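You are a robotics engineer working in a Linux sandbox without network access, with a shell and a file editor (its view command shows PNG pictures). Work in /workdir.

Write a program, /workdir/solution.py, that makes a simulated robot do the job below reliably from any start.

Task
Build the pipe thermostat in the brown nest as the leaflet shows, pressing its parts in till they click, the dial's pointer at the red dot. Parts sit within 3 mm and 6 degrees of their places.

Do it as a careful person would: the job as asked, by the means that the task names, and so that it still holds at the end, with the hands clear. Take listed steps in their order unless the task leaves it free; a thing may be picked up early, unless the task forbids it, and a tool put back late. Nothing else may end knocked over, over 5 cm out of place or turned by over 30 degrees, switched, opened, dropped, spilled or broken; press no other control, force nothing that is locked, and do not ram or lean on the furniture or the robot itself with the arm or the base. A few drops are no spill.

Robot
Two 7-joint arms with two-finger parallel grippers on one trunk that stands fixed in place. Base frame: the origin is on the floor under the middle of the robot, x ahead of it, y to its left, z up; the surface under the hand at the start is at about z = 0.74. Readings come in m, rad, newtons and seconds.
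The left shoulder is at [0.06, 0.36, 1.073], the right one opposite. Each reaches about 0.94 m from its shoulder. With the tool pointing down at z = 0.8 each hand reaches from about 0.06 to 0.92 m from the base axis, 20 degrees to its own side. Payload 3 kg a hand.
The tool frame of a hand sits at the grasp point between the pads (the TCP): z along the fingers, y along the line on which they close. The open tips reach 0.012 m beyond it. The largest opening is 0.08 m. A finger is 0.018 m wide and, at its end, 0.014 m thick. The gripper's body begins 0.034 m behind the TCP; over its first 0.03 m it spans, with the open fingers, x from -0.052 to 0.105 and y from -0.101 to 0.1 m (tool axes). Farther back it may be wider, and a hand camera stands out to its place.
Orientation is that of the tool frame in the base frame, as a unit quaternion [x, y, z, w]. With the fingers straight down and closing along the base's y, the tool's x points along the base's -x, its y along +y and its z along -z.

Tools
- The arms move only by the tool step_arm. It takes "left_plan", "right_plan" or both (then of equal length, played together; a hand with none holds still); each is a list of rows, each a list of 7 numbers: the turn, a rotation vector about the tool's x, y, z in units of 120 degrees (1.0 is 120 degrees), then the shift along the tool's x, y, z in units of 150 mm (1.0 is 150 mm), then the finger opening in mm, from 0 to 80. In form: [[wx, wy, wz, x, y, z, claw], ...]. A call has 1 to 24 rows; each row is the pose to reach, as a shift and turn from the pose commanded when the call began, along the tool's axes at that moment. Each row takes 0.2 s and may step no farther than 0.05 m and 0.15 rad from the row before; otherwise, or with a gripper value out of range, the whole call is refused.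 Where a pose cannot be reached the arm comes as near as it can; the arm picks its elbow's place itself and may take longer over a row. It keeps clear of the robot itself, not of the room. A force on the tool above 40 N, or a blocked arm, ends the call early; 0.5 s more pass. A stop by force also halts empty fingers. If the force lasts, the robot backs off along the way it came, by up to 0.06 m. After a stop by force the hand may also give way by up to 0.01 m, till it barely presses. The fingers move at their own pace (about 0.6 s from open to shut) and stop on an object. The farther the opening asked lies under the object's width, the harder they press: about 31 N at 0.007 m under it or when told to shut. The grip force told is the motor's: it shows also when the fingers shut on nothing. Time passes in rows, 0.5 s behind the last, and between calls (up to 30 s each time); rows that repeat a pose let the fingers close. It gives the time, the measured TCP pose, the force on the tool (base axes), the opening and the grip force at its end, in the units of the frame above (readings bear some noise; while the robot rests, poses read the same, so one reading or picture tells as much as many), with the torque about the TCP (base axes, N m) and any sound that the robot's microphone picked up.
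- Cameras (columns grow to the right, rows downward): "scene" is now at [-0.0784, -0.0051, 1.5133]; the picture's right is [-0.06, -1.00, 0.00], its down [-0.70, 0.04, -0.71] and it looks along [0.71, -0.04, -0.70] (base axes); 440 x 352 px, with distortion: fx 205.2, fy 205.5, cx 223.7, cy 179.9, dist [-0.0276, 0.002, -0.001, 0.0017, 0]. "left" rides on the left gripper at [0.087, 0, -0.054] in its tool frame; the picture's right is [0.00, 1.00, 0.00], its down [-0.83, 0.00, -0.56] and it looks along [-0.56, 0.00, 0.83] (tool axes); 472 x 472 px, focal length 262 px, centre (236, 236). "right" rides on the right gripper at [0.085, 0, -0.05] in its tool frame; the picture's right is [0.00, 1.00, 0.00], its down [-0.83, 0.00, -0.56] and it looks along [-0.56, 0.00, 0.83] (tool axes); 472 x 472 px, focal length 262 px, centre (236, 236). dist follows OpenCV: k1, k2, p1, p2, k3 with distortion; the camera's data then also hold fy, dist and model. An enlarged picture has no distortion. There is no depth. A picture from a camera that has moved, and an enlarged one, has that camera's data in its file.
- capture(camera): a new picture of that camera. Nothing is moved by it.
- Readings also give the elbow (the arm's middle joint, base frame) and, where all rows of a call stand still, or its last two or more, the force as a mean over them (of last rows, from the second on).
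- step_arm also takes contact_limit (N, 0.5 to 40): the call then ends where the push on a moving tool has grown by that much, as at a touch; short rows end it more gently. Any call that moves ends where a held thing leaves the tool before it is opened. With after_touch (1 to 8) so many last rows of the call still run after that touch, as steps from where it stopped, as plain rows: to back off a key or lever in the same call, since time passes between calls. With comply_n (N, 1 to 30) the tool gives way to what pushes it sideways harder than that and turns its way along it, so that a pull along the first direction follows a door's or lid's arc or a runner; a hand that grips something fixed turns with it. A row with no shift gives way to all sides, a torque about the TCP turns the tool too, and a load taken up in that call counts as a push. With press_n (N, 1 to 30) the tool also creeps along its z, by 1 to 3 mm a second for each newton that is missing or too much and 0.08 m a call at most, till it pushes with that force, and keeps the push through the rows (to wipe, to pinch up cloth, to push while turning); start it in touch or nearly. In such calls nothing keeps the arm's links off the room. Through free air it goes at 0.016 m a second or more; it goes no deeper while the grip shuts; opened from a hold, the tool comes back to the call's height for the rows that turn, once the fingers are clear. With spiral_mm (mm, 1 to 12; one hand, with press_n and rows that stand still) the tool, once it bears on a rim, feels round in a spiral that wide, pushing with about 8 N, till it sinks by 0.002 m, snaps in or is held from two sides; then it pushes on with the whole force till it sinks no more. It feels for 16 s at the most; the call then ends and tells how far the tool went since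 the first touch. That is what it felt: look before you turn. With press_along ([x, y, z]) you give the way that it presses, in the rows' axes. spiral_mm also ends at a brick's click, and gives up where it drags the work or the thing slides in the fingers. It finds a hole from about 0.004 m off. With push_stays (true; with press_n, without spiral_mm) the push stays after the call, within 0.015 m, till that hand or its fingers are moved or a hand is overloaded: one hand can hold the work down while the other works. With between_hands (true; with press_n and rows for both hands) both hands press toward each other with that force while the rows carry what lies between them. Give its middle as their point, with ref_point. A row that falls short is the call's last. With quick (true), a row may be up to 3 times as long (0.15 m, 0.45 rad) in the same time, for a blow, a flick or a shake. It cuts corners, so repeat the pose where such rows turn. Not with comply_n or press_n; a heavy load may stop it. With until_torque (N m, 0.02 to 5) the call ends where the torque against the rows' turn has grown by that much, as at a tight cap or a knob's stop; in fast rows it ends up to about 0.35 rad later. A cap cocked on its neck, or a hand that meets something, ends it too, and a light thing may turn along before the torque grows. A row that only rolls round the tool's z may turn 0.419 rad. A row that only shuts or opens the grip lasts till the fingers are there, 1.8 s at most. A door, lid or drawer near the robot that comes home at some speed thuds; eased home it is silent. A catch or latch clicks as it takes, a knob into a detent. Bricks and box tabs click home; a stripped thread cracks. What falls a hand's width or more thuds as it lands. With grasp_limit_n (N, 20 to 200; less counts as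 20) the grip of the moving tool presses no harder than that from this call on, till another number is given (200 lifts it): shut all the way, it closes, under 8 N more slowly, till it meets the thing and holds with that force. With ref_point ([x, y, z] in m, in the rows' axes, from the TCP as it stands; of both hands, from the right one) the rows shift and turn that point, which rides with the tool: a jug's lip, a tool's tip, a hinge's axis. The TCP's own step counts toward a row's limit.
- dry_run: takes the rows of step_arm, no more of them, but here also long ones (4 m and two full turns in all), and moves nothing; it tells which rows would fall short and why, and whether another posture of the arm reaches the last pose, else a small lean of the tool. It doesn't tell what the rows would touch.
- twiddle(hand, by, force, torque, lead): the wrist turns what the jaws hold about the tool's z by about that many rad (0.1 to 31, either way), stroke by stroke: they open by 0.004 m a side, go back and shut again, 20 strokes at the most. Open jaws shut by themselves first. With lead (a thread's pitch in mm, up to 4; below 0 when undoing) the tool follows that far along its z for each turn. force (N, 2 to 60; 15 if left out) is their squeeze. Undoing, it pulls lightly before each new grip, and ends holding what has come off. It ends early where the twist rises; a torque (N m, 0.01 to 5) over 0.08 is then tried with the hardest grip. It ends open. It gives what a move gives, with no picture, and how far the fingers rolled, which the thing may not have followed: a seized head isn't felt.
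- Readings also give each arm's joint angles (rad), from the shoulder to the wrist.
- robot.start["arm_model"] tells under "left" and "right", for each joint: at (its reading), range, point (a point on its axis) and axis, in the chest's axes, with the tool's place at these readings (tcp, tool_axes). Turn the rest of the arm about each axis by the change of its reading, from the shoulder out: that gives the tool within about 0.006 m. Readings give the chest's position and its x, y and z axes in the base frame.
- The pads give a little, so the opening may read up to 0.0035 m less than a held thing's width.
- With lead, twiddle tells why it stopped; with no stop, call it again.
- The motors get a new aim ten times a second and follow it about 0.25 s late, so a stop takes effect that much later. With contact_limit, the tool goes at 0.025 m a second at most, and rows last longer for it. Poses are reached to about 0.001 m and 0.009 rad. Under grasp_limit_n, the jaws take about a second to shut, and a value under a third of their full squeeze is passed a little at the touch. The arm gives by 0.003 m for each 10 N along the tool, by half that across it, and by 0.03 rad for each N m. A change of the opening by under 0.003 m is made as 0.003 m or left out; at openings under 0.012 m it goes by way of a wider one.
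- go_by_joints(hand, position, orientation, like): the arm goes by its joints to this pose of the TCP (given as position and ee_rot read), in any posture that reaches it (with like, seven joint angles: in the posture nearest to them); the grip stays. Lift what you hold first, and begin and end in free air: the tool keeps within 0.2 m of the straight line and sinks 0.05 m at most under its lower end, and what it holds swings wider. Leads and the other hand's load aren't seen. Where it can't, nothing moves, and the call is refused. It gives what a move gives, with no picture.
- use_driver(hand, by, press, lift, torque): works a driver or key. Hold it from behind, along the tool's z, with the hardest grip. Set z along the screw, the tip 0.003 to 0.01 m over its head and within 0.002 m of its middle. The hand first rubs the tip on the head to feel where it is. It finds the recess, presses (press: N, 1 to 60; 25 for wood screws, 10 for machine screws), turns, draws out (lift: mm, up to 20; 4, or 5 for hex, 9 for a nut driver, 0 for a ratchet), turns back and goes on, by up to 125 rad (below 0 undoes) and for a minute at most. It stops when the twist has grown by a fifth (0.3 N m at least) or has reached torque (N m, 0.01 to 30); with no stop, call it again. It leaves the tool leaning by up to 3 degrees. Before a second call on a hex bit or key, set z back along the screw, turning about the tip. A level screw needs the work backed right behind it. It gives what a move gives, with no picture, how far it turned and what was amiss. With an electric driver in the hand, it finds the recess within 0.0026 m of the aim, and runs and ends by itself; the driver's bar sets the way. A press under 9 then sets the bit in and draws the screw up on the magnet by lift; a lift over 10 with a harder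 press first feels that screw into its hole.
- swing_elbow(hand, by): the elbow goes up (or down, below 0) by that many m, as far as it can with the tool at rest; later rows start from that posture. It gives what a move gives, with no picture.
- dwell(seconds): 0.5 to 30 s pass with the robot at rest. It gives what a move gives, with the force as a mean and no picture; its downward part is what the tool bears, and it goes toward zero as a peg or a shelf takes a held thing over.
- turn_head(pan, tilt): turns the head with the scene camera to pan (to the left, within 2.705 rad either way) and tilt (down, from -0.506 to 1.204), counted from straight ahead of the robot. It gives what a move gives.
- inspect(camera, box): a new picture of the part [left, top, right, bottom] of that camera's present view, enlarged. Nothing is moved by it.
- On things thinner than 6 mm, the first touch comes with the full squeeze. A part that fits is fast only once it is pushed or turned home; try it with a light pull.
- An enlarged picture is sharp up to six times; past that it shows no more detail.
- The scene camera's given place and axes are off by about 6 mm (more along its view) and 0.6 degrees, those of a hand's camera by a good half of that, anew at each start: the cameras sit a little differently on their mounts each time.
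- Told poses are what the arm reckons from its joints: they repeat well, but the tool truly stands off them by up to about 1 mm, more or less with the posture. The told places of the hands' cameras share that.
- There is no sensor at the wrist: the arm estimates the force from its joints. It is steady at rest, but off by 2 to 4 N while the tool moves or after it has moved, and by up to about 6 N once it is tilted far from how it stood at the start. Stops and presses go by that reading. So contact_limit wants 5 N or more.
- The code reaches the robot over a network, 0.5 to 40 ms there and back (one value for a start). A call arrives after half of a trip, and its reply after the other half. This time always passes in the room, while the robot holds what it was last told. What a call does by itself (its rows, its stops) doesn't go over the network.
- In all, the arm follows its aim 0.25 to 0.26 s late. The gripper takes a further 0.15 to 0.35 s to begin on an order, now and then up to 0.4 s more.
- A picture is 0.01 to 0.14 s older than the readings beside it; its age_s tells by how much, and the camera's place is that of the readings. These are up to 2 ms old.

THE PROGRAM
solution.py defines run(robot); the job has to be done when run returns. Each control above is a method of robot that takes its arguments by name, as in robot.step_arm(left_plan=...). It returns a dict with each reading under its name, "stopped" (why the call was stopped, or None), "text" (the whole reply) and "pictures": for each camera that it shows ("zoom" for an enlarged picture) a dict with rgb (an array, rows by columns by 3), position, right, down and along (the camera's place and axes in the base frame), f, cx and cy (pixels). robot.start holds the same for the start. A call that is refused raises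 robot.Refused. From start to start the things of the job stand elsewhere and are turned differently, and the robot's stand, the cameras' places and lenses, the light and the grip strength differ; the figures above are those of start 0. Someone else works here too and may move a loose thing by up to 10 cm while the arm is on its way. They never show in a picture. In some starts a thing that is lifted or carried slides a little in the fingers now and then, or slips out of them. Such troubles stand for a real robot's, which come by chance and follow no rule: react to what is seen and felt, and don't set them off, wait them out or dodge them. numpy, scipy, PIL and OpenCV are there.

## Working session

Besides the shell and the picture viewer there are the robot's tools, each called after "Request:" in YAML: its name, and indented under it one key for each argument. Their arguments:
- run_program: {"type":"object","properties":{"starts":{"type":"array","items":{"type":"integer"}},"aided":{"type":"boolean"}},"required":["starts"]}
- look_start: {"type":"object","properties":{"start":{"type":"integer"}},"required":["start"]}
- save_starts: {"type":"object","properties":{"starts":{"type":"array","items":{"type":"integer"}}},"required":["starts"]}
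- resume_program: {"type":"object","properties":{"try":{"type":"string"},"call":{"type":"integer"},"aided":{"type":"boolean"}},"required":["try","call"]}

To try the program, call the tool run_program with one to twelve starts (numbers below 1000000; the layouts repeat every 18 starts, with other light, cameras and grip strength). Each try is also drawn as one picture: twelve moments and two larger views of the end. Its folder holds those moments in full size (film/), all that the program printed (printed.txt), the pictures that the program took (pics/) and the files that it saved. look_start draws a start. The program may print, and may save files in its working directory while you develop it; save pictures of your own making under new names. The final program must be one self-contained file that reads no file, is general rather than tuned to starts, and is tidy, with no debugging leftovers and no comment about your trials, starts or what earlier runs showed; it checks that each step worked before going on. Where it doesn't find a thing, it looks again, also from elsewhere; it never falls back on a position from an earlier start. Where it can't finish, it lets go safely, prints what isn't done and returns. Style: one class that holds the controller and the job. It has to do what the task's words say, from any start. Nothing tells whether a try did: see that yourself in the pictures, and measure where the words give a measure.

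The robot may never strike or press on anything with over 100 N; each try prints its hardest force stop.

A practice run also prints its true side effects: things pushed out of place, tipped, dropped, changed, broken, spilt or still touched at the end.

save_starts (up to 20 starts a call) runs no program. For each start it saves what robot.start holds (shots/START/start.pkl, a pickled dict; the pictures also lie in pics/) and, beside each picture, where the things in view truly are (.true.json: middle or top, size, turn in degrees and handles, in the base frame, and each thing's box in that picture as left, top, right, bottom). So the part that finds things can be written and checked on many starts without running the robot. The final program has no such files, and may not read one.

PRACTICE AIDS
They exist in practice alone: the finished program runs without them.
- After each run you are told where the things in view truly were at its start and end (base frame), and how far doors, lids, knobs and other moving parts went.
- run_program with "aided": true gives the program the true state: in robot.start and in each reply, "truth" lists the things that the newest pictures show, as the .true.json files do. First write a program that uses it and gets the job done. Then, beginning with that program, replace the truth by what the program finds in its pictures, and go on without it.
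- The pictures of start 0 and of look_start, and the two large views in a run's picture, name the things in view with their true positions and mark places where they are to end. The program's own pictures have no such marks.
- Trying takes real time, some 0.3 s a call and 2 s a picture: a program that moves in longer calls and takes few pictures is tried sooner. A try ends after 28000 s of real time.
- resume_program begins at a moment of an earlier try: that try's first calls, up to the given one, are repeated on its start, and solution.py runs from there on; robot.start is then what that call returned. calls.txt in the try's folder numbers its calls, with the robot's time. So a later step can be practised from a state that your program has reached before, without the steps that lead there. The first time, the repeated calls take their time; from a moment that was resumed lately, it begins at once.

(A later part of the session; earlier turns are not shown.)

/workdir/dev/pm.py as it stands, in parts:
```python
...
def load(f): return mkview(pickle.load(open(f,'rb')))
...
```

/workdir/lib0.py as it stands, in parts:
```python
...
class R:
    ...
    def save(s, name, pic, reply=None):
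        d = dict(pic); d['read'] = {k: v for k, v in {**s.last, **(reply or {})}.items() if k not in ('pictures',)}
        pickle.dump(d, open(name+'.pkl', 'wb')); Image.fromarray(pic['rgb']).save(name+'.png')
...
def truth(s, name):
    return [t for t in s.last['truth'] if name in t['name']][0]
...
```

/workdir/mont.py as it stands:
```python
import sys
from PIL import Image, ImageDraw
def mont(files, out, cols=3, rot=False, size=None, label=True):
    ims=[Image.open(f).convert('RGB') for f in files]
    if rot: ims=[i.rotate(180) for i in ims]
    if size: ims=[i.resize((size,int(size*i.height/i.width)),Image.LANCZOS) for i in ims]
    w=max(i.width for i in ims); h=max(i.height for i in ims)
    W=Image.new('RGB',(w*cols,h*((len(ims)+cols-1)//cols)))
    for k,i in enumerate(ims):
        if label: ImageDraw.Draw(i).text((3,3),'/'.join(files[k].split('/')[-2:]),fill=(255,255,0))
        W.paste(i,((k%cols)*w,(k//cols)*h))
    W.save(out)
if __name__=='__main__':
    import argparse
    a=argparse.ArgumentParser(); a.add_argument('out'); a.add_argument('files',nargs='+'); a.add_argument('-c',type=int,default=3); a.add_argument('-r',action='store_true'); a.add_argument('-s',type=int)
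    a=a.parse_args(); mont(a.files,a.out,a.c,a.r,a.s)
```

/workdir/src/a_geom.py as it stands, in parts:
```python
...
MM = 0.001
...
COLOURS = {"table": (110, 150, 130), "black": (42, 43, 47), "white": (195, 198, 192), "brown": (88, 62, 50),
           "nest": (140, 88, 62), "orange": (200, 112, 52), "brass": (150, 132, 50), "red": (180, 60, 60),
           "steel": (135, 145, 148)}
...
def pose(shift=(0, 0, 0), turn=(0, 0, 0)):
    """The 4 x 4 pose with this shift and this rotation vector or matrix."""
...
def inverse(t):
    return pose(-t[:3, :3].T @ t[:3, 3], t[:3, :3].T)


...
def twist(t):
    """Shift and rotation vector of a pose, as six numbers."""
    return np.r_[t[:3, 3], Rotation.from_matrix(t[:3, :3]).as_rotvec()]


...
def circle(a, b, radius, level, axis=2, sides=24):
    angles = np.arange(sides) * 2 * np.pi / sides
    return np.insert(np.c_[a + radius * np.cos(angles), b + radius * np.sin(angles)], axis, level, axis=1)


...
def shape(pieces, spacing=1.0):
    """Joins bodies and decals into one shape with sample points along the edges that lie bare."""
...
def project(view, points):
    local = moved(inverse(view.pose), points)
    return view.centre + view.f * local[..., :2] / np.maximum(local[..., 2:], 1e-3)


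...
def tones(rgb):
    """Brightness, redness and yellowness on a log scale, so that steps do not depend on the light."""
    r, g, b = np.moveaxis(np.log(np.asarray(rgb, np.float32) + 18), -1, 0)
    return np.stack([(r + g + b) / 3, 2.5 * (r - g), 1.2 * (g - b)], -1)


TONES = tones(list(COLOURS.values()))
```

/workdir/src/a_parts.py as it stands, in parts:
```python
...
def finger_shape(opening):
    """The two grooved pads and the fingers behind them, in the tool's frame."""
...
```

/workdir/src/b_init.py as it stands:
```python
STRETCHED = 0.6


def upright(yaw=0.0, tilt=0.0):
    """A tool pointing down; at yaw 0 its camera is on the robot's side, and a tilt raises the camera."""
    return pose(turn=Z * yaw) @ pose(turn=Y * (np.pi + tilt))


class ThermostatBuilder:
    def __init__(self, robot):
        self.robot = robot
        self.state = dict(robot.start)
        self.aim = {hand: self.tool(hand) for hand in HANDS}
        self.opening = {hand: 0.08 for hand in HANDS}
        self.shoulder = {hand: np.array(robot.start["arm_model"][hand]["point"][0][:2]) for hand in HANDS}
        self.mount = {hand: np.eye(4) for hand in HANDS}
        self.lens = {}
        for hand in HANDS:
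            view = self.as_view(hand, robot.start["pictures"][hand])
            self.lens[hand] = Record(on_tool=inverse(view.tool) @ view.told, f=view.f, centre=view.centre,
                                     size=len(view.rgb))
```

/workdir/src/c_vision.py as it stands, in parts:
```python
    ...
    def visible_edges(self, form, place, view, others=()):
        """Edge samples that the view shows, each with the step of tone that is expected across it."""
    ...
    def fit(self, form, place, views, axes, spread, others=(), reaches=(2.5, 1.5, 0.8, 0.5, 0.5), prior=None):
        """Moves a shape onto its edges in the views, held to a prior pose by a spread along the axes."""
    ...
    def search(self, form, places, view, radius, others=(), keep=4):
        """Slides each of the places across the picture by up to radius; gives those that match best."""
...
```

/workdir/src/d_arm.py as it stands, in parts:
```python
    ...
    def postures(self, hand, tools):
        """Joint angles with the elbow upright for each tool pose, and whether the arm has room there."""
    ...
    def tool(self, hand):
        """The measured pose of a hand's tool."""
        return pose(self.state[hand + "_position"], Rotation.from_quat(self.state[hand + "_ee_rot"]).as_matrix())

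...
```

Request:
run_program:
  starts: [18,19,20,21,22,23,24,25,26]
  aided: true

```text
start 18: the program ran to its end; ended at 12 s after 13 calls; force stops 0; side effects: none; picture: runs/010_start18/film.png
truly, at the start (base frame, m): black base shell middle [0.733, 0.208, 0.748], turned -167.0 degrees; brown bimetal switch middle [0.844, 0.358, 0.754], turned -146.0 degrees; white terminal block middle [0.64, -0.034, 0.749], turned -127.0 degrees; orange pilot light middle [0.58, -0.018, 0.746], turned -158.0 degrees; black cable grommet middle [0.663, -0.148, 0.749], turned 65.0 degrees; cream cover middle [0.8, -0.394, 0.754], turned -23.0 degrees; black dial middle [0.737, -0.225, 0.747], turned 12.0 degrees
truly, at the end (base frame, m): black base shell middle [0.733, 0.208, 0.748], turned -167.0 degrees; brown bimetal switch middle [0.844, 0.358, 0.754], turned -146.0 degrees; white terminal block middle [0.64, -0.034, 0.749], turned -127.0 degrees; orange pilot light middle [0.58, -0.018, 0.746], turned -158.0 degrees; black cable grommet middle [0.663, -0.148, 0.749], turned 65.0 degrees; cream cover middle [0.8, -0.394, 0.754], turned -23.0 degrees; black dial middle [0.737, -0.225, 0.747], turned 12.0 degrees; yellow test lead middle [0.669, -0.57, 0.742]; leaflet middle [0.976, -0.033, 0.873], turned -108.0 degrees

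start 19: the program ran to its end; ended at 11 s after 13 calls; force stops 0; side effects: none; picture: runs/010_start19/film.png
truly, at the start (base frame, m): black base shell middle [0.667, 0.37, 0.748], turned 100.0 degrees; brown bimetal switch middle [0.81, 0.266, 0.754], turned -72.0 degrees; white terminal block middle [0.787, 0.338, 0.749], turned 10.0 degrees; orange pilot light middle [0.867, 0.047, 0.746], turned -70.0 degrees; black cable grommet middle [0.677, -0.321, 0.749], turned -80.0 degrees; cream cover middle [0.674, -0.07, 0.754], turned -179.0 degrees; black dial middle [0.76, -0.174, 0.747], turned 57.0 degrees; yellow sample thermostat middle [0.782, -0.448, 0.745], turned -90.0 degrees; yellow test lead middle [0.669, -0.47, 0.742]; yellow test plug middle [0.78, -0.492, 0.745], turned -90.0 degrees
truly, at the end (base frame, m): black base shell middle [0.667, 0.37, 0.748], turned 100.0 degrees; brown bimetal switch middle [0.81, 0.266, 0.754], turned -72.0 degrees; white terminal block middle [0.787, 0.338, 0.749], turned 10.0 degrees; orange pilot light middle [0.867, 0.047, 0.746], turned -70.0 degrees; black cable grommet middle [0.677, -0.321, 0.749], turned -80.0 degrees; cream cover middle [0.674, -0.07, 0.754], turned -179.0 degrees; black dial middle [0.76, -0.174, 0.747], turned 57.0 degrees; yellow test lead middle [0.669, -0.47, 0.742]; red test lead middle [0.673, -0.56, 0.742]

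start 20: the program ran to its end; ended at 11 s after 13 calls; force stops 0; side effects: none; picture: runs/010_start20/film.png
truly, at the start (base frame, m): black base shell middle [0.777, 0.259, 0.748], turned -163.0 degrees; brown bimetal switch middle [0.879, 0.352, 0.754], turned 118.0 degrees; white terminal block middle [0.632, 0.16, 0.749], turned -31.0 degrees; orange pilot light middle [0.605, 0.068, 0.746], turned -95.0 degrees; black cable grommet middle [0.756, -0.064, 0.749], turned -82.0 degrees; cream cover middle [0.724, -0.167, 0.754], turned 143.0 degrees; black dial middle [0.862, -0.291, 0.747], turned -26.0 degrees; leaflet middle [1.018, 0.06, 0.873], turned -81.0 degrees; yellow test lead middle [0.669, -0.47, 0.742]
truly, at the end (base frame, m): black base shell middle [0.777, 0.259, 0.748], turned -163.0 degrees; brown bimetal switch middle [0.879, 0.352, 0.754], turned 118.0 degrees; white terminal block middle [0.632, 0.16, 0.749], turned -31.0 degrees; orange pilot light middle [0.605, 0.068, 0.746], turned -95.0 degrees; black cable grommet middle [0.756, -0.064, 0.749], turned -82.0 degrees; cream cover middle [0.724, -0.167, 0.754], turned 143.0 degrees; black dial middle [0.862, -0.291, 0.747], turned -26.0 degrees; yellow test lead middle [0.669, -0.47, 0.742]; red test lead middle [0.673, -0.56, 0.742]

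start 21: the program ran to its end; ended at 12 s after 13 calls; force stops 0; side effects: none; picture: runs/010_start21/film.png
truly, at the start (base frame, m): black base shell middle [0.789, 0.346, 0.748], turned 42.0 degrees; brown bimetal switch middle [0.617, 0.105, 0.754], turned 163.0 degrees; white terminal block middle [0.726, 0.254, 0.749], turned -180.0 degrees; orange pilot light middle [0.766, -0.242, 0.746], turned -157.0 degrees; black cable grommet middle [0.827, -0.164, 0.749], turned 136.0 degrees; cream cover middle [0.689, -0.166, 0.754], turned 23.0 degrees; black dial middle [0.823, -0.324, 0.747], turned -38.0 degrees
truly, at the end (base frame, m): black base shell middle [0.789, 0.346, 0.748], turned 42.0 degrees; brown bimetal switch middle [0.617, 0.105, 0.754], turned 163.0 degrees; white terminal block middle [0.726, 0.254, 0.749], turned -180.0 degrees; orange pilot light middle [0.766, -0.242, 0.746], turned -157.0 degrees; black cable grommet middle [0.827, -0.164, 0.749], turned 136.0 degrees; cream cover middle [0.689, -0.166, 0.754], turned 23.0 degrees; black dial middle [0.823, -0.324, 0.747], turned -38.0 degrees; yellow test lead middle [0.669, -0.57, 0.742]

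start 22: the program ran to its end; ended at 11 s after 13 calls; force stops 0; side effects: none; picture: runs/010_start22/film.png
truly, at the start (base frame, m): black base shell middle [0.671, 0.143, 0.748], turned -21.0 degrees; brown bimetal switch middle [0.848, 0.094, 0.754], turned -89.0 degrees; white terminal block middle [0.783, 0.132, 0.749], turned -107.0 degrees; orange pilot light middle [0.814, -0.235, 0.746], turned -39.0 degrees; black cable grommet middle [0.754, -0.367, 0.749], turned 122.0 degrees; cream cover middle [0.632, -0.092, 0.754], turned -12.0 degrees; black dial middle [0.74, -0.298, 0.747], turned -98.0 degrees; leaflet middle [1.018, -0.035, 0.873], turned -88.0 degrees; yellow test lead middle [0.669, -0.57, 0.742]
truly, at the end (base frame, m): black base shell middle [0.671, 0.143, 0.748], turned -21.0 degrees; brown bimetal switch middle [0.848, 0.094, 0.754], turned -89.0 degrees; white terminal block middle [0.783, 0.132, 0.749], turned -107.0 degrees; orange pilot light middle [0.814, -0.235, 0.746], turned -39.0 degrees; black cable grommet middle [0.754, -0.367, 0.749], turned 122.0 degrees; cream cover middle [0.632, -0.092, 0.754], turned -12.0 degrees; black dial middle [0.74, -0.298, 0.747], turned -98.0 degrees; yellow test lead middle [0.669, -0.57, 0.742]

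start 23: the program ran to its end; ended at 12 s after 13 calls; force stops 0; side effects: none; picture: runs/010_start23/film.png
truly, at the start (base frame, m): black base shell middle [0.823, 0.324, 0.748], turned 38.0 degrees; brown bimetal switch middle [0.678, 0.078, 0.754], turned 178.0 degrees; white terminal block middle [0.83, 0.23, 0.749], turned -61.0 degrees; orange pilot light middle [0.829, -0.082, 0.746], turned 119.0 degrees; black cable grommet middle [0.79, -0.028, 0.749], turned 17.0 degrees; cream cover middle [0.716, -0.116, 0.754], turned -170.0 degrees; black dial middle [0.687, -0.22, 0.747], turned -127.0 degrees; yellow test lead middle [0.669, -0.47, 0.742]; yellow sample thermostat middle [0.782, -0.448, 0.745], turned -90.0 degrees
truly, at the end (base frame, m): black base shell middle [0.823, 0.324, 0.748], turned 38.0 degrees; brown bimetal switch middle [0.678, 0.078, 0.754], turned 178.0 degrees; white terminal block middle [0.83, 0.23, 0.749], turned -61.0 degrees; orange pilot light middle [0.829, -0.082, 0.746], turned 119.0 degrees; black cable grommet middle [0.79, -0.028, 0.749], turned 17.0 degrees; cream cover middle [0.716, -0.116, 0.754], turned -170.0 degrees; black dial middle [0.687, -0.22, 0.747], turned -127.0 degrees; yellow test lead middle [0.669, -0.47, 0.742]; red test lead middle [0.673, -0.56, 0.742]

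start 24: the program ran to its end; ended at 11 s after 13 calls; force stops 0; side effects: none; picture: runs/010_start24/film.png
truly, at the start (base frame, m): black base shell middle [0.626, 0.28, 0.748], turned 127.0 degrees; brown bimetal switch middle [0.803, 0.362, 0.754], turned 120.0 degrees; white terminal block middle [0.749, 0.24, 0.749], turned 89.0 degrees; orange pilot light middle [0.783, -0.245, 0.746], turned 79.0 degrees; black cable grommet middle [0.872, -0.013, 0.749], turned 43.0 degrees; cream cover middle [0.649, 0.105, 0.754], turned -111.0 degrees; black dial middle [0.715, -0.144, 0.747], turned -128.0 degrees; yellow test lead middle [0.669, -0.47, 0.742]
truly, at the end (base frame, m): black base shell middle [0.626, 0.28, 0.748], turned 127.0 degrees; brown bimetal switch middle [0.803, 0.362, 0.754], turned 120.0 degrees; white terminal block middle [0.749, 0.24, 0.749], turned 89.0 degrees; orange pilot light middle [0.783, -0.245, 0.746], turned 79.0 degrees; black cable grommet middle [0.872, -0.013, 0.749], turned 43.0 degrees; cream cover middle [0.649, 0.105, 0.754], turned -111.0 degrees; black dial middle [0.715, -0.144, 0.747], turned -128.0 degrees; yellow test lead middle [0.669, -0.47, 0.742]; red test lead middle [0.673, -0.56, 0.742]

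start 25: the program ran to its end; ended at 10 s after 13 calls; force stops 0; side effects: none; picture: runs/010_start25/film.png
truly, at the start (base frame, m): black base shell middle [0.814, 0.192, 0.748], turned 60.0 degrees; brown bimetal switch middle [0.848, 0.049, 0.754], turned 112.0 degrees; white terminal block middle [0.678, 0.189, 0.749], turned -123.0 degrees; orange pilot light middle [0.68, -0.075, 0.746], turned 122.0 degrees; black cable grommet middle [0.69, -0.007, 0.749], turned 151.0 degrees; cream cover middle [0.819, -0.381, 0.754], turned 155.0 degrees; black dial middle [0.69, -0.17, 0.747], turned -26.0 degrees; yellow test lead middle [0.669, -0.57, 0.742]; yellow sample thermostat middle [0.782, -0.548, 0.745], turned -90.0 degrees
truly, at the end (base frame, m): black base shell middle [0.814, 0.192, 0.748], turned 60.0 degrees; brown bimetal switch middle [0.848, 0.049, 0.754], turned 112.0 degrees; white terminal block middle [0.678, 0.189, 0.749], turned -123.0 degrees; orange pilot light middle [0.68, -0.075, 0.746], turned 122.0 degrees; black cable grommet middle [0.69, -0.007, 0.749], turned 151.0 degrees; cream cover middle [0.819, -0.381, 0.754], turned 155.0 degrees; black dial middle [0.69, -0.17, 0.747], turned -26.0 degrees; yellow test lead middle [0.669, -0.57, 0.742]

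start 26: the program ran to its end; ended at 10 s after 13 calls; force stops 0; side effects: none; picture: runs/010_start26/film.png
truly, at the start (base frame, m): black base shell middle [0.752, 0.2, 0.748], turned -82.0 degrees; brown bimetal switch middle [0.754, 0.378, 0.754], turned 179.0 degrees; white terminal block middle [0.847, 0.119, 0.749], turned 157.0 degrees; orange pilot light middle [0.763, -0.248, 0.746], turned -115.0 degrees; black cable grommet middle [0.674, -0.054, 0.749], turned 118.0 degrees; cream cover middle [0.652, -0.202, 0.754], turned -59.0 degrees; black dial middle [0.783, -0.344, 0.747], turned 19.0 degrees
truly, at the end (base frame, m): black base shell middle [0.752, 0.2, 0.748], turned -82.0 degrees; brown bimetal switch middle [0.754, 0.378, 0.754], turned 179.0 degrees; white terminal block middle [0.847, 0.119, 0.749], turned 157.0 degrees; orange pilot light middle [0.763, -0.248, 0.746], turned -115.0 degrees; black cable grommet middle [0.674, -0.054, 0.749], turned 118.0 degrees; cream cover middle [0.652, -0.202, 0.754], turned -59.0 degrees; black dial middle [0.783, -0.344, 0.747], turned 19.0 degrees; yellow test lead middle [0.669, -0.57, 0.742]
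```

Request:
run_program:
  starts: [27,28,29,30,31,32,33,34,35]
  aided: true

```text
start 27: the program ran to its end; ended at 11 s after 13 calls; force stops 0; side effects: none; picture: runs/011_start27/film.png
truly, at the start (base frame, m): black base shell middle [0.648, 0.289, 0.748], turned 157.0 degrees; brown bimetal switch middle [0.868, 0.253, 0.754], turned -71.0 degrees; white terminal block middle [0.879, 0.128, 0.749], turned -21.0 degrees; orange pilot light middle [0.626, 0.178, 0.746], turned -111.0 degrees; black cable grommet middle [0.733, 0.012, 0.749], turned 145.0 degrees; cream cover middle [0.76, -0.053, 0.754], turned -169.0 degrees; black dial middle [0.658, -0.179, 0.747], turned 96.0 degrees; yellow test lead middle [0.669, -0.37, 0.742]; yellow sample thermostat middle [0.782, -0.348, 0.745], turned -90.0 degrees; yellow test plug middle [0.78, -0.392, 0.745], turned -90.0 degrees; red test lead middle [0.673, -0.46, 0.742]; red sample thermostat middle [0.79, -0.438, 0.745], turned -90.0 degrees; red test plug middle [0.788, -0.482, 0.745], turned -90.0 degrees
truly, at the end (base frame, m): black base shell middle [0.648, 0.289, 0.748], turned 157.0 degrees; brown bimetal switch middle [0.868, 0.253, 0.754], turned -71.0 degrees; white terminal block middle [0.879, 0.128, 0.749], turned -21.0 degrees; orange pilot light middle [0.626, 0.178, 0.746], turned -111.0 degrees; black cable grommet middle [0.733, 0.012, 0.749], turned 145.0 degrees; cream cover middle [0.76, -0.053, 0.754], turned -169.0 degrees; black dial middle [0.658, -0.179, 0.747], turned 96.0 degrees; yellow test lead middle [0.669, -0.37, 0.742]; red test lead middle [0.673, -0.46, 0.742]; yellow test plug middle [0.78, -0.392, 0.745], turned -90.0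 degrees; yellow sample thermostat middle [0.782, -0.348, 0.745], turned -90.0 degrees

start 28: the program ran to its end; ended at 11 s after 13 calls; force stops 0; side effects: none; picture: runs/011_start28/film.png
truly, at the start (base frame, m): black base shell middle [0.674, 0.237, 0.748], turned 97.0 degrees; brown bimetal switch middle [0.804, 0.223, 0.754], turned 44.0 degrees; white terminal block middle [0.704, 0.394, 0.749], turned 152.0 degrees; orange pilot light middle [0.72, -0.128, 0.746], turned -100.0 degrees; black cable grommet middle [0.624, -0.161, 0.749], turned 104.0 degrees; cream cover middle [0.622, 0.067, 0.754], turned 158.0 degrees; black dial middle [0.68, -0.209, 0.747], turned -133.0 degrees; yellow test lead middle [0.669, -0.52, 0.742]
truly, at the end (base frame, m): black base shell middle [0.674, 0.237, 0.748], turned 97.0 degrees; brown bimetal switch middle [0.804, 0.223, 0.754], turned 44.0 degrees; white terminal block middle [0.704, 0.394, 0.749], turned 152.0 degrees; orange pilot light middle [0.72, -0.128, 0.746], turned -100.0 degrees; black cable grommet middle [0.624, -0.161, 0.749], turned 104.0 degrees; cream cover middle [0.622, 0.067, 0.754], turned 158.0 degrees; black dial middle [0.68, -0.209, 0.747], turned -133.0 degrees; yellow test lead middle [0.669, -0.52, 0.742]; red test lead middle [0.673, -0.61, 0.742]

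start 29: the program ran to its end; ended at 12 s after 13 calls; force stops 0; side effects: none; picture: runs/011_start29/film.png
truly, at the start (base frame, m): black base shell middle [0.766, 0.184, 0.748], turned 37.0 degrees; brown bimetal switch middle [0.676, -0.141, 0.754], turned 175.0 degrees; white terminal block middle [0.662, 0.066, 0.749], turned -107.0 degrees; black cable grommet middle [0.829, -0.175, 0.749], turned -145.0 degrees; cream cover middle [0.782, -0.372, 0.754], turned -96.0 degrees; black dial middle [0.669, -0.216, 0.747], turned 140.0 degrees; red test lead middle [0.673, -0.66, 0.742]; yellow test lead middle [0.669, -0.57, 0.742]; red test plug middle [0.788, -0.682, 0.745], turned -90.0 degrees; red sample thermostat middle [0.79, -0.638, 0.745], turned -90.0 degrees; yellow test plug middle [0.78, -0.592, 0.745], turned -90.0 degrees
truly, at the end (base frame, m): black base shell middle [0.766, 0.184, 0.748], turned 37.0 degrees; brown bimetal switch middle [0.676, -0.141, 0.754], turned 175.0 degrees; white terminal block middle [0.662, 0.066, 0.749], turned -107.0 degrees; orange pilot light middle [0.776, -0.277, 0.746], turned 147.0 degrees; black cable grommet middle [0.829, -0.175, 0.749], turned -145.0 degrees; cream cover middle [0.782, -0.372, 0.754], turned -96.0 degrees; black dial middle [0.669, -0.216, 0.747], turned 140.0 degrees; yellow test lead middle [0.669, -0.57, 0.742]

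start 30: the program ran to its end; ended at 11 s after 13 calls; force stops 0; side effects: none; picture: runs/011_start30/film.png
truly, at the start (base frame, m): black base shell middle [0.703, 0.175, 0.748], turned 85.0 degrees; brown bimetal switch middle [0.819, 0.123, 0.754], turned 150.0 degrees; white terminal block middle [0.823, 0.205, 0.749], turned 9.0 degrees; orange pilot light middle [0.859, -0.213, 0.746], turned 157.0 degrees; black cable grommet middle [0.785, -0.281, 0.749], turned 122.0 degrees; cream cover middle [0.673, -0.338, 0.754], turned 169.0 degrees; black dial middle [0.841, -0.343, 0.747], turned 125.0 degrees; yellow test lead middle [0.669, -0.57, 0.742]; yellow sample thermostat middle [0.782, -0.548, 0.745], turned -90.0 degrees; yellow test plug middle [0.78, -0.592, 0.745], turned -90.0 degrees
truly, at the end (base frame, m): black base shell middle [0.703, 0.175, 0.748], turned 85.0 degrees; brown bimetal switch middle [0.819, 0.123, 0.754], turned 150.0 degrees; white terminal block middle [0.823, 0.205, 0.749], turned 9.0 degrees; orange pilot light middle [0.859, -0.213, 0.746], turned 157.0 degrees; black cable grommet middle [0.785, -0.281, 0.749], turned 122.0 degrees; cream cover middle [0.673, -0.338, 0.754], turned 169.0 degrees; black dial middle [0.841, -0.343, 0.747], turned 125.0 degrees; yellow test lead middle [0.669, -0.57, 0.742]

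start 31: the program ran to its end; ended at 11 s after 13 calls; force stops 0; side effects: none; picture: runs/011_start31/film.png
truly, at the start (base frame, m): black base shell middle [0.76, 0.213, 0.748], turned 139.0 degrees; brown bimetal switch middle [0.83, -0.148, 0.754], turned 172.0 degrees; white terminal block middle [0.786, 0.356, 0.749], turned 157.0 degrees; orange pilot light middle [0.889, -0.265, 0.746], turned 15.0 degrees; black cable grommet middle [0.668, -0.013, 0.749], turned -85.0 degrees; cream cover middle [0.753, -0.256, 0.754], turned 76.0 degrees; black dial middle [0.604, -0.234, 0.747], turned 95.0 degrees
truly, at the end (base frame, m): black base shell middle [0.76, 0.213, 0.748], turned 139.0 degrees; brown bimetal switch middle [0.83, -0.148, 0.754], turned 172.0 degrees; white terminal block middle [0.786, 0.356, 0.749], turned 157.0 degrees; orange pilot light middle [0.889, -0.265, 0.746], turned 15.0 degrees; black cable grommet middle [0.668, -0.013, 0.749], turned -85.0 degrees; cream cover middle [0.753, -0.256, 0.754], turned 76.0 degrees; black dial middle [0.604, -0.234, 0.747], turned 95.0 degrees; yellow test lead middle [0.669, -0.57, 0.742]

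start 32: the program ran to its end; ended at 11 s after 13 calls; force stops 0; side effects: none; picture: runs/011_start32/film.png
truly, at the start (base frame, m): black base shell middle [0.615, 0.048, 0.748], turned 84.0 degrees; brown bimetal switch middle [0.748, 0.368, 0.754], turned -90.0 degrees; white terminal block middle [0.625, 0.162, 0.749], turned -12.0 degrees; orange pilot light middle [0.729, 0.182, 0.746], turned 112.0 degrees; black cable grommet middle [0.769, -0.128, 0.749], turned 5.0 degrees; cream cover middle [0.681, -0.146, 0.754], turned 24.0 degrees; black dial middle [0.711, -0.307, 0.747], turned -112.0 degrees; yellow test lead middle [0.669, -0.52, 0.742]
truly, at the end (base frame, m): black base shell middle [0.615, 0.048, 0.748], turned 84.0 degrees; brown bimetal switch middle [0.748, 0.368, 0.754], turned -90.0 degrees; white terminal block middle [0.625, 0.162, 0.749], turned -12.0 degrees; orange pilot light middle [0.729, 0.182, 0.746], turned 112.0 degrees; black cable grommet middle [0.769, -0.128, 0.749], turned 5.0 degrees; cream cover middle [0.681, -0.146, 0.754], turned 24.0 degrees; black dial middle [0.711, -0.307, 0.747], turned -112.0 degrees; yellow test lead middle [0.669, -0.52, 0.742]; red test lead middle [0.673, -0.61, 0.742]

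start 33: the program ran to its end; ended at 13 s after 13 calls; force stops 0; side effects: none; picture: runs/011_start33/film.png
truly, at the start (base frame, m): black base shell middle [0.793, 0.368, 0.748], turned -164.0 degrees; brown bimetal switch middle [0.799, 0.239, 0.754], turned 83.0 degrees; white terminal block middle [0.709, 0.26, 0.749], turned 33.0 degrees; orange pilot light middle [0.864, -0.18, 0.746], turned -84.0 degrees; black cable grommet middle [0.761, -0.21, 0.749], turned -37.0 degrees; cream cover middle [0.663, -0.103, 0.754], turned 125.0 degrees; black dial middle [0.822, -0.122, 0.747], turned 45.0 degrees; yellow test lead middle [0.669, -0.47, 0.742]; yellow sample thermostat middle [0.782, -0.448, 0.745], turned -90.0 degrees
truly, at the end (base frame, m): black base shell middle [0.793, 0.368, 0.748], turned -164.0 degrees; brown bimetal switch middle [0.799, 0.239, 0.754], turned 83.0 degrees; white terminal block middle [0.709, 0.26, 0.749], turned 33.0 degrees; orange pilot light middle [0.864, -0.18, 0.746], turned -84.0 degrees; black cable grommet middle [0.761, -0.21, 0.749], turned -37.0 degrees; cream cover middle [0.663, -0.103, 0.754], turned 125.0 degrees; black dial middle [0.822, -0.122, 0.747], turned 45.0 degrees; yellow test lead middle [0.669, -0.47, 0.742]; red test lead middle [0.673, -0.56, 0.742]

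start 34: the program ran to its end; ended at 11 s after 13 calls; force stops 0; side effects: none; picture: runs/011_start34/film.png
truly, at the start (base frame, m): black base shell middle [0.848, 0.357, 0.748], turned -113.0 degrees; brown bimetal switch middle [0.67, 0.159, 0.754], turned 52.0 degrees; white terminal block middle [0.722, 0.34, 0.749], turned -99.0 degrees; orange pilot light middle [0.842, 0.241, 0.746], turned 58.0 degrees; black cable grommet middle [0.71, -0.02, 0.749], turned 40.0 degrees; cream cover middle [0.795, -0.177, 0.754], turned 7.0 degrees; black dial middle [0.838, -0.314, 0.747], turned -106.0 degrees; yellow test lead middle [0.719, -0.52, 0.742]; yellow sample thermostat middle [0.832, -0.498, 0.745], turned -90.0 degrees; yellow test plug middle [0.83, -0.542, 0.745], turned -90.0 degrees
truly, at the end (base frame, m): black base shell middle [0.848, 0.357, 0.748], turned -113.0 degrees; brown bimetal switch middle [0.67, 0.159, 0.754], turned 52.0 degrees; white terminal block middle [0.722, 0.34, 0.749], turned -99.0 degrees; black cable grommet middle [0.71, -0.02, 0.749], turned 40.0 degrees; cream cover middle [0.795, -0.177, 0.754], turned 7.0 degrees; black dial middle [0.838, -0.314, 0.747], turned -106.0 degrees; yellow test lead middle [0.719, -0.52, 0.742]

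start 35: the program ran to its end; ended at 11 s after 13 calls; force stops 0; side effects: none; picture: runs/011_start35/film.png
truly, at the start (base frame, m): black base shell middle [0.805, 0.206, 0.748], turned -163.0 degrees; brown bimetal switch middle [0.616, 0.162, 0.754], turned -98.0 degrees; white terminal block middle [0.77, 0.339, 0.749], turned -35.0 degrees; orange pilot light middle [0.845, -0.095, 0.746], turned 11.0 degrees; black cable grommet middle [0.835, -0.14, 0.749], turned 175.0 degrees; cream cover middle [0.654, -0.212, 0.754], turned 163.0 degrees; black dial middle [0.82, -0.391, 0.747], turned -117.0 degrees
truly, at the end (base frame, m): black base shell middle [0.805, 0.206, 0.748], turned -163.0 degrees; brown bimetal switch middle [0.616, 0.162, 0.754], turned -98.0 degrees; white terminal block middle [0.77, 0.339, 0.749], turned -35.0 degrees; orange pilot light middle [0.845, -0.095, 0.746], turned 11.0 degrees; black cable grommet middle [0.835, -0.14, 0.749], turned 175.0 degrees; cream cover middle [0.654, -0.212, 0.754], turned 163.0 degrees; black dial middle [0.82, -0.391, 0.747], turned -117.0 degrees; yellow test lead middle [0.669, -0.57, 0.742]
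```

```bash
cd /workdir && python mont.py view/m.png runs/010_start{18,19,23}/sv{2,1,0,3}.png -c 4 -s 472 -r
```

```text
(no output)
```

View /workdir/view/m.png

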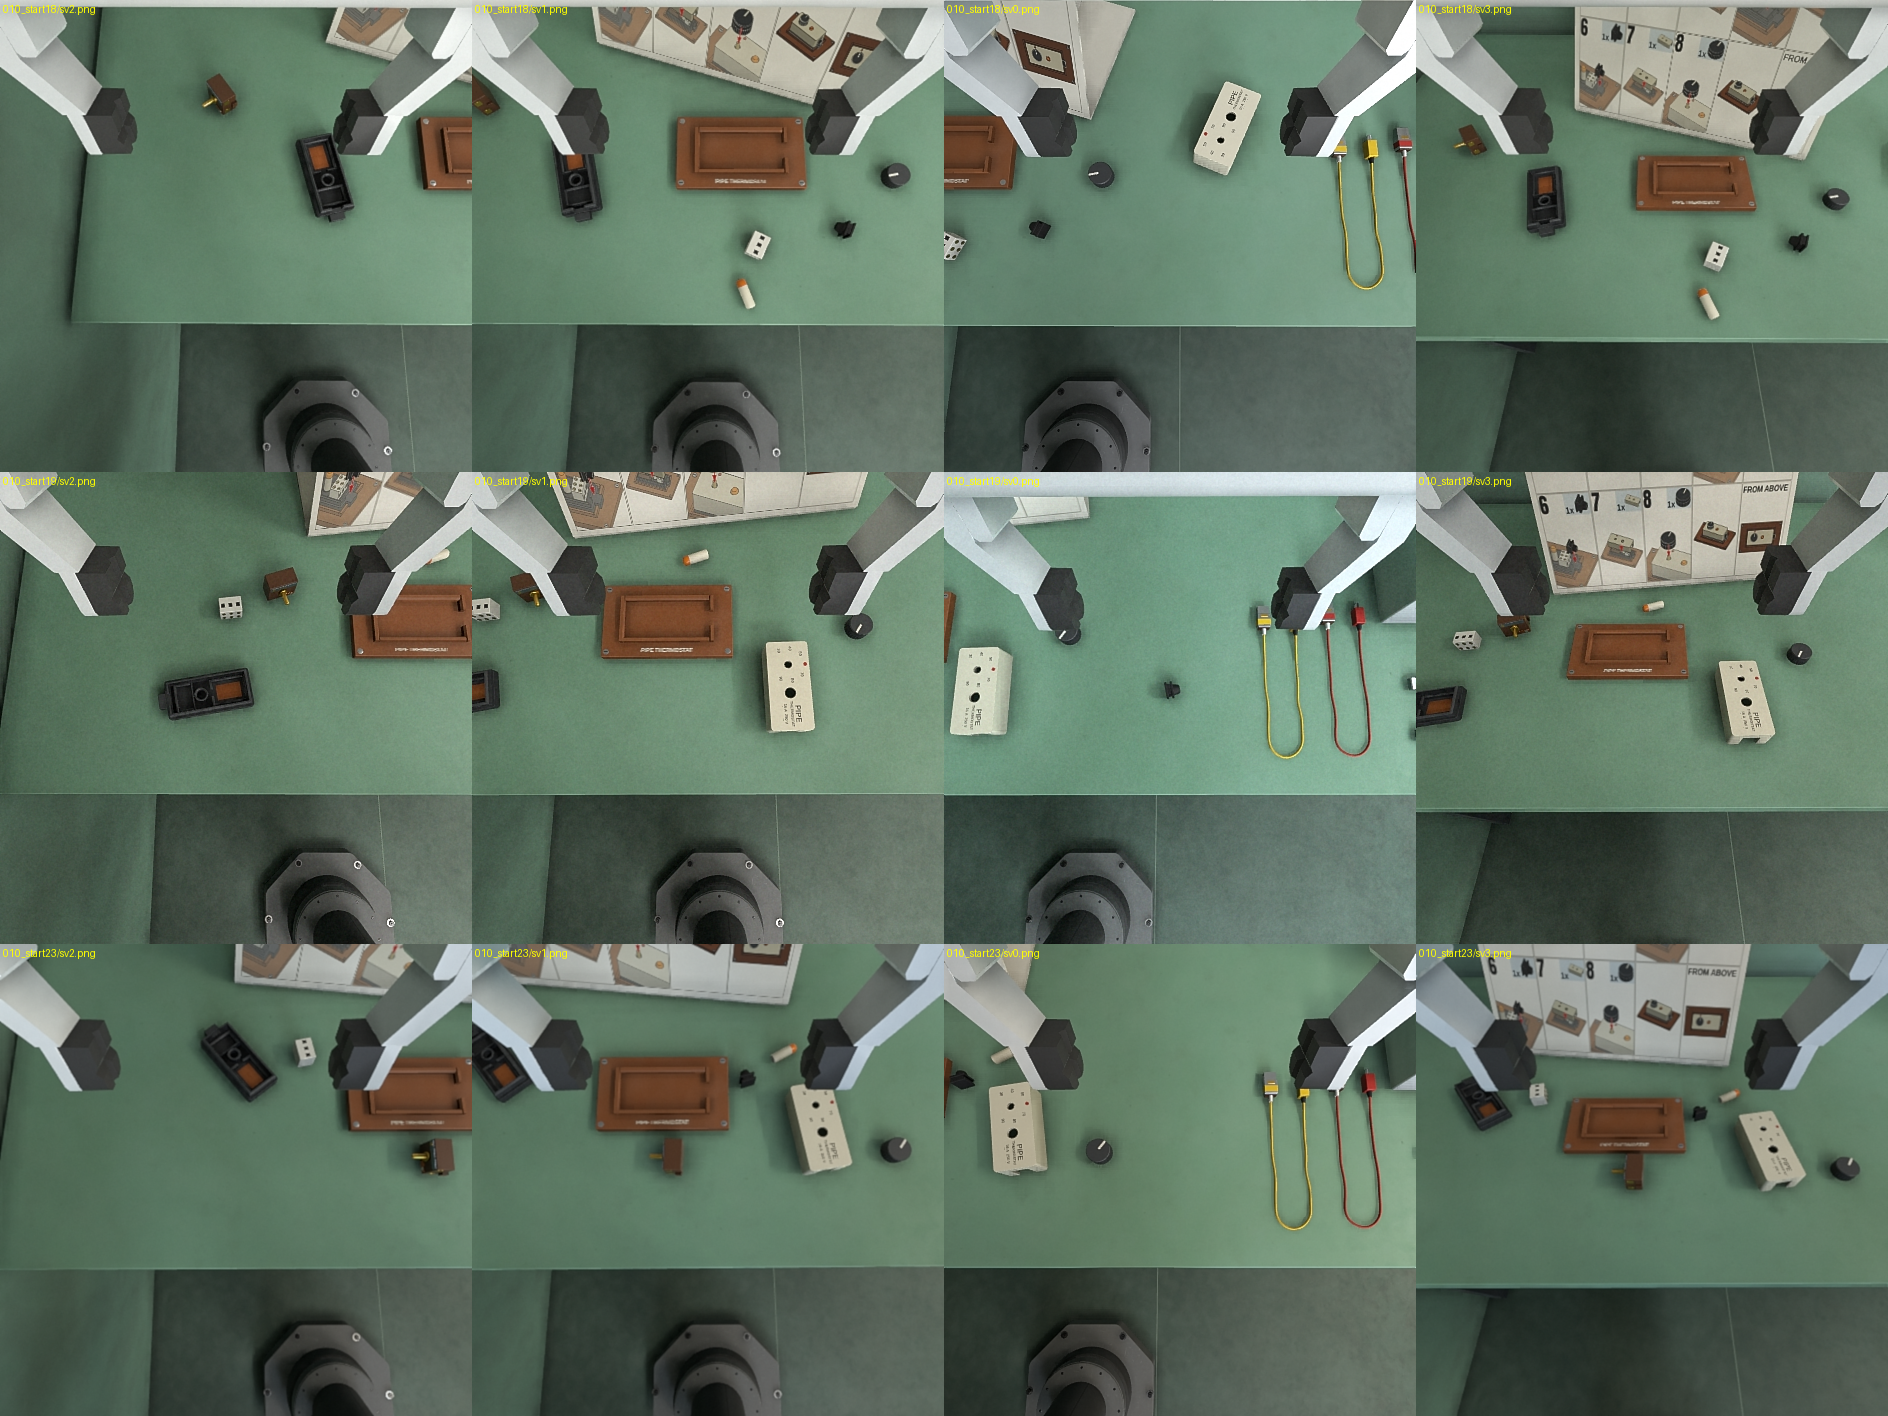

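```bash
cd /workdir && cat > dev/lib.py <<'EOF'
import sys,pickle,glob,time,os
from PIL import Image
W='/workdir/'
SRC=['a_geom','a_parts','b_init','d_arm','c_vision']
def source(extra=()):
    names=sorted(f for f in os.listdir(W+'src') if f.endswith('.py'))
    out=''
    for n in names:
        t=open(W+'src/'+n).read()
        out+=('\n\n' if n=='b_init.py' else '\n' if n>'b_init.py' and not n.startswith('z') else '')+t
    return out
exec(source())
class Fake:
    class Refused(Exception): pass
    def __init__(s,start): s.start=start
def rdir(k): return glob.glob(W+f'runs/01[01]_start{k}')[0]
def ld(f): return pickle.load(open(f,'rb'))
def draw(b,form,place,view,others=(),S=1.5,gain=1.3,im=None):
    if im is None: im=cv2.resize((255*(view.rgb/255.)**(1/gain)).astype('u1'),None,fx=S,fy=S,interpolation=cv2.INTER_CUBIC)
    e=b.visible_edges(form,place,view,others)
    for p,s in zip(e.pixels,e.strong):
        cv2.circle(im,tuple((((p+0.5)*S-0.5)*8).astype(int).tolist()),8,(255,0,0) if s else (0,90,255),-1,cv2.LINE_AA,3)
    return im
def sheet(ims,cols,out=W+'view/m.png'):
    h=max(i.shape[0] for i in ims); w=max(i.shape[1] for i in ims)
    A=np.zeros((h*((len(ims)+cols-1)//cols),w*cols,3),'u1')
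    for k,i in enumerate(ims): A[k//cols*h:k//cols*h+i.shape[0],k%cols*w:k%cols*w+i.shape[1]]=i
    Image.fromarray(A).save(out)
np.set_printoptions(suppress=True,linewidth=200)
EOF
cat > dev/t_cal.py <<'EOF'
from lib import *
out={}
for k in range(18,36):
    d=rdir(k); truth,start=ld(d+'/truth.pkl'); b=ThermostatBuilder(Fake(start)); line=f'{k}'
    for h,sv in (('left','sv2'),('right','sv0')):
        t=time.time()
        full=ld(f'{d}/{sv}.pkl'); zs=[ld(f'{d}/pad_{h}{i}.pkl') for i in (0,1)]
        f=finger_shape(0.08); tool=full.tool
        places=[pose(full.pose[:3,2]*z*MM)@tool for z in range(-15,16,2)]
        p=b.search(f,places,full,0.010,keep=1)[0]
        r=b.fit(f,p,zs,tool[:3,:3],[0.006]*3+[0.005]*3,reaches=(2.5,1.5,1,0.6,0.4,0.3),prior=tool)
        m=inverse(full.told)@tool@inverse(r.place)@full.told; out[k,h]=m
        line+=f'   {np.round(twist(m)*1000,1)} s{r.support:.2f} {time.time()-t:.1f}s'
    print(line)
a=np.array([twist(m) for m in out.values()])*1000; print(a.mean(0),a.std(0))
pickle.dump(out,open('mounts.pkl','wb'))
EOF
cd dev && python t_cal.py
```

```text
18   [-0.1 -0.9 -1.7  0.4 -1.4 -3.6] s0.75 0.1s   [ 0.2  0.8  2.4  1.4  0.8 -0.2] s0.76 0.1s
19   [-0.5 -4.   2.2  0.2 -0.4  0.5] s0.73 0.1s   [ 0.3 -1.4 -6.8 -0.6  1.2  2.2] s0.77 0.1s
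20   [-1.1 -1.9  1.   0.5  0.5  1.1] s0.73 0.1s   [ 1.   1.6 -3.9  0.3  4.4  3.9] s0.76 0.1s
21   [-5.9  0.1  5.1 -1.4  0.4  2. ] s0.77 0.1s   [ 1.3  0.9  1.7  0.3 -1.2 -4.7] s0.76 0.1s
22   [-1.  -2.5  7.6  0.6 -0.  -1.2] s0.76 0.1s   [-3.5 -0.3  1.4  1.2  1.   1.2] s0.77 0.1s
23   [-5.1 -1.7  3.8 -0.2 -0.7  0.5] s0.73 0.1s   [ 2.5 -1.8  4.1  1.1  2.8  2.5] s0.77 0.1s
24   [-0.2 -4.3 -0.8  0.7 -2.6 -4.2] s0.73 0.1s   [ 1.3  3.8  7.3  1.1  1.2 -2.9] s0.76 0.1s
25   [ 1.7  4.1 -3.3  0.7 -1.6 -1.1] s0.68 0.1s   [ 3.3  0.3 -3.2  0.3  1.6 -0.8] s0.77 0.1s
26   [ 3.6 -0.2 -1.5  0.3 -0.4  1.1] s0.72 0.1s   [-1.1  0.  -9.8 -0.1  0.7 -0.7] s0.77 0.1s
27   [ -2.2   2.    2.4  -0.5  -7.4 -10.5] s0.63 0.1s   [ 2.5 -0.9 -2.1  0.3 -2.8 -6.5] s0.72 0.1s
28   [-1.4 -1.5 -5.2 -1.3 -1.8 -1.8] s0.78 0.1s   [-2.7 -0.  -2.2  0.5 -0.9 -5. ] s0.78 0.1s
29   [ 0.5 -1.   1.2  0.4 -5.7 -6.7] s0.66 0.1s   [ 4.3  2.1 -0.1  1.   0.1 -1.1] s0.77 0.1s
30   [-1.3 -0.4 -8.1  1.3 -1.4 -0.7] s0.76 0.1s   [-1.   1.7 -5.  -0.7 -2.6 -5.4] s0.78 0.1s
31   [-1.3  0.9  2.  -0.5 -1.  -0.7] s0.65 0.1s   [-7.  -2.7 -3.1  1.   0.5  0.7] s0.72 0.1s
32   [ 0.1  5.   1.3 -1.4 -1.9 -1.7] s0.77 0.1s   [-1.6 -1.6  5.1  1.1 -0.3  0. ] s0.75 0.1s
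33   [-0.2 -8.1 -8.5 -0.   0.1  2.1] s0.73 0.1s   [-1.  -2.1 -1.4  0.7  2.7  5.7] s0.75 0.1s
34   [ 2.7  1.2 -0.1  1.6 -4.1 -7.7] s0.77 0.1s   [ 3.6  1.6  4.3  0.7  1.  -2.9] s0.76 0.1s
35   [ 3.   1.1  3.9 -0.4 -3.3 -3.7] s0.71 0.1s   [-6.5 -3.2  7.6  0.2 -0.4  3.6] s0.78 0.1s
[-0.35360529 -0.3717378  -0.06390061  0.28852992 -0.62881372 -1.30030976] [2.76217364 2.47132404 4.44074058 0.76002168 2.25510403 3.47049832]
```

```bash
cd /workdir/dev && cat > t_col.py <<'EOF'
from lib import *
M=ld('mounts.pkl'); acc={}
for k in range(18,36):
    d=rdir(k); truth,start=ld(d+'/truth.pkl')
    for sv,h in (('sv0','right'),('sv1','left'),('sv2','left'),('sv3','left')):
        w=ld(f'{d}/{sv}.pkl'); w.pose=w.told@M[k,h]; t=tones(w.rgb)
        g=np.stack(np.meshgrid(np.arange(.56,.85,.01),np.arange(-.4,.4,.01),[.74]),-1).reshape(-1,3); p=project(w,g).astype(int); p=p[(p>0).all(1)&(p[:,0]<471)&(p[:,1]<310)]
        tb=np.median(t[p[:,1],p[:,0]],0); acc.setdefault('table',[]).append(tb)
        q=t[p[:,1],p[:,0]]-tb; acc.setdefault('tablespread',[]).append(np.percentile(np.abs(q),75,axis=0))
        for n,x in truth.items():
            if 'test' in n or 'sample' in n or n=='leaflet': continue
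            u,v=project(w,np.array(x['centre'])).round().astype(int)
            if 10<u<460 and 10<v<460 and (v<305 or 160<u<310): acc.setdefault(n,[]).append(np.median(t[v-3:v+4,u-3:u+4].reshape(-1,3),0)-tb)
for n,a in acc.items(): print(n,len(a),np.round(np.percentile(a,[3,50,97],axis=0).T,2).tolist())
print({n:np.round(t-TONES[0],2).tolist() for n,t in zip(COLOURS,TONES)},TONES[0])
print(ld(rdir(18)+'/truth.pkl')[0]['leaflet'])
EOF
python t_col.py
```

```text
table 72 [[4.61, 4.88, 4.99], [-0.7, -0.56, -0.37], [0.11, 0.19, 0.26]]
tablespread 72 [[0.06, 0.12, 0.26], [0.03, 0.06, 0.13], [0.01, 0.02, 0.04]]
black cable grommet 29 [[-1.11, -0.96, -0.85], [0.51, 0.55, 0.6], [-0.2, -0.17, -0.14]]
cream cover 42 [[-0.77, 0.43, 0.51], [0.6, 0.63, 0.65], [-0.07, -0.06, -0.02]]
black dial 32 [[-0.57, -0.48, -0.33], [0.5, 0.53, 0.56], [-0.21, -0.19, -0.16]]
black base shell 32 [[-1.53, -1.1, -0.96], [0.48, 0.52, 0.57], [-0.21, -0.19, -0.17]]
white terminal block 37 [[0.39, 0.47, 0.54], [0.55, 0.57, 0.6], [-0.14, -0.13, -0.12]]
orange pilot light 30 [[0.25, 0.45, 0.58], [0.57, 0.61, 0.63], [-0.09, -0.07, -0.05]]
brown bimetal switch 32 [[-1.04, -0.55, -0.44], [0.72, 1.2, 1.29], [0.03, 0.09, 0.5]]
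{'table': [0.0, 0.0, 0.0], 'black': [-0.8600000143051147, 0.6399999856948853, -0.23000000417232513], 'white': [0.3700000047683716, 0.6399999856948853, -0.11999999731779099], 'brown': [-0.5699999928474426, 1.3799999952316284, 0.03999999910593033], 'nest': [-0.28999999165534973, 1.6799999475479126, 0.1899999976158142], 'orange': [-0.1599999964237213, 1.9700000286102295, 0.5899999737739563], 'brass': [-0.20999999344348907, 0.9599999785423279, 0.800000011920929], 'red': [-0.3199999928474426, 3.009999990463257, -0.15000000596046448], 'steel': [0.09000000357627869, 0.5199999809265137, -0.17000000178813934]} [ 4.991069   -0.6798339   0.15210171]
{'name': 'leaflet', 'centre': [0.976, -0.033, 0.873], 'size': [0.42, 0.193, 0.265], 'yaw': -108.0, 'tilt': 0, 'foot_top_z': [0.74, 1.005]}
```

```bash
cd /workdir/dev && cat > t_ik.py <<'EOF'
from lib import *
truth,start=ld(rdir(18)+'/truth.pkl'); b=ThermostatBuilder(Fake(start))
r=np.random.default_rng(0)
T=np.array([pose([r.uniform(.55,.85),r.uniform(-.1,.4),.77])@upright(r.uniform(-3.14,3.14),r.uniform(-.6,1)) for _ in range(10000)])
t=time.time(); q,ok=b.postures('left',T); print(time.time()-t,ok.mean())
m=start['arm_model']['left']; print({k:np.round(v,4).tolist() for k,v in m.items()})
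print(np.round(np.percentile(q[ok],[0,5,50,95,100],axis=0),2))
EOF
python t_ik.py
```

```text
0.5630757808685303 0.6399Traceback (most recent call last):
  File "/workdir/dev/t_ik.py", line 6, in <module>
    m=start['arm_model']['left']; print({k:np.round(v,4).tolist() for k,v in m.items()})
                                           ~~~~~~~~^^^^^
    return _wrapfunc(a, 'round', decimals=decimals, out=out)
    return _wrapit(obj, method, *args, **kwds)
    result = getattr(arr, method)(*args, **kwds)
numpy._core._exceptions._UFuncOutputCastingError: Cannot cast ufunc 'multiply' output from dtype('float64') to dtype('bool') with casting rule 'same_kind'
```

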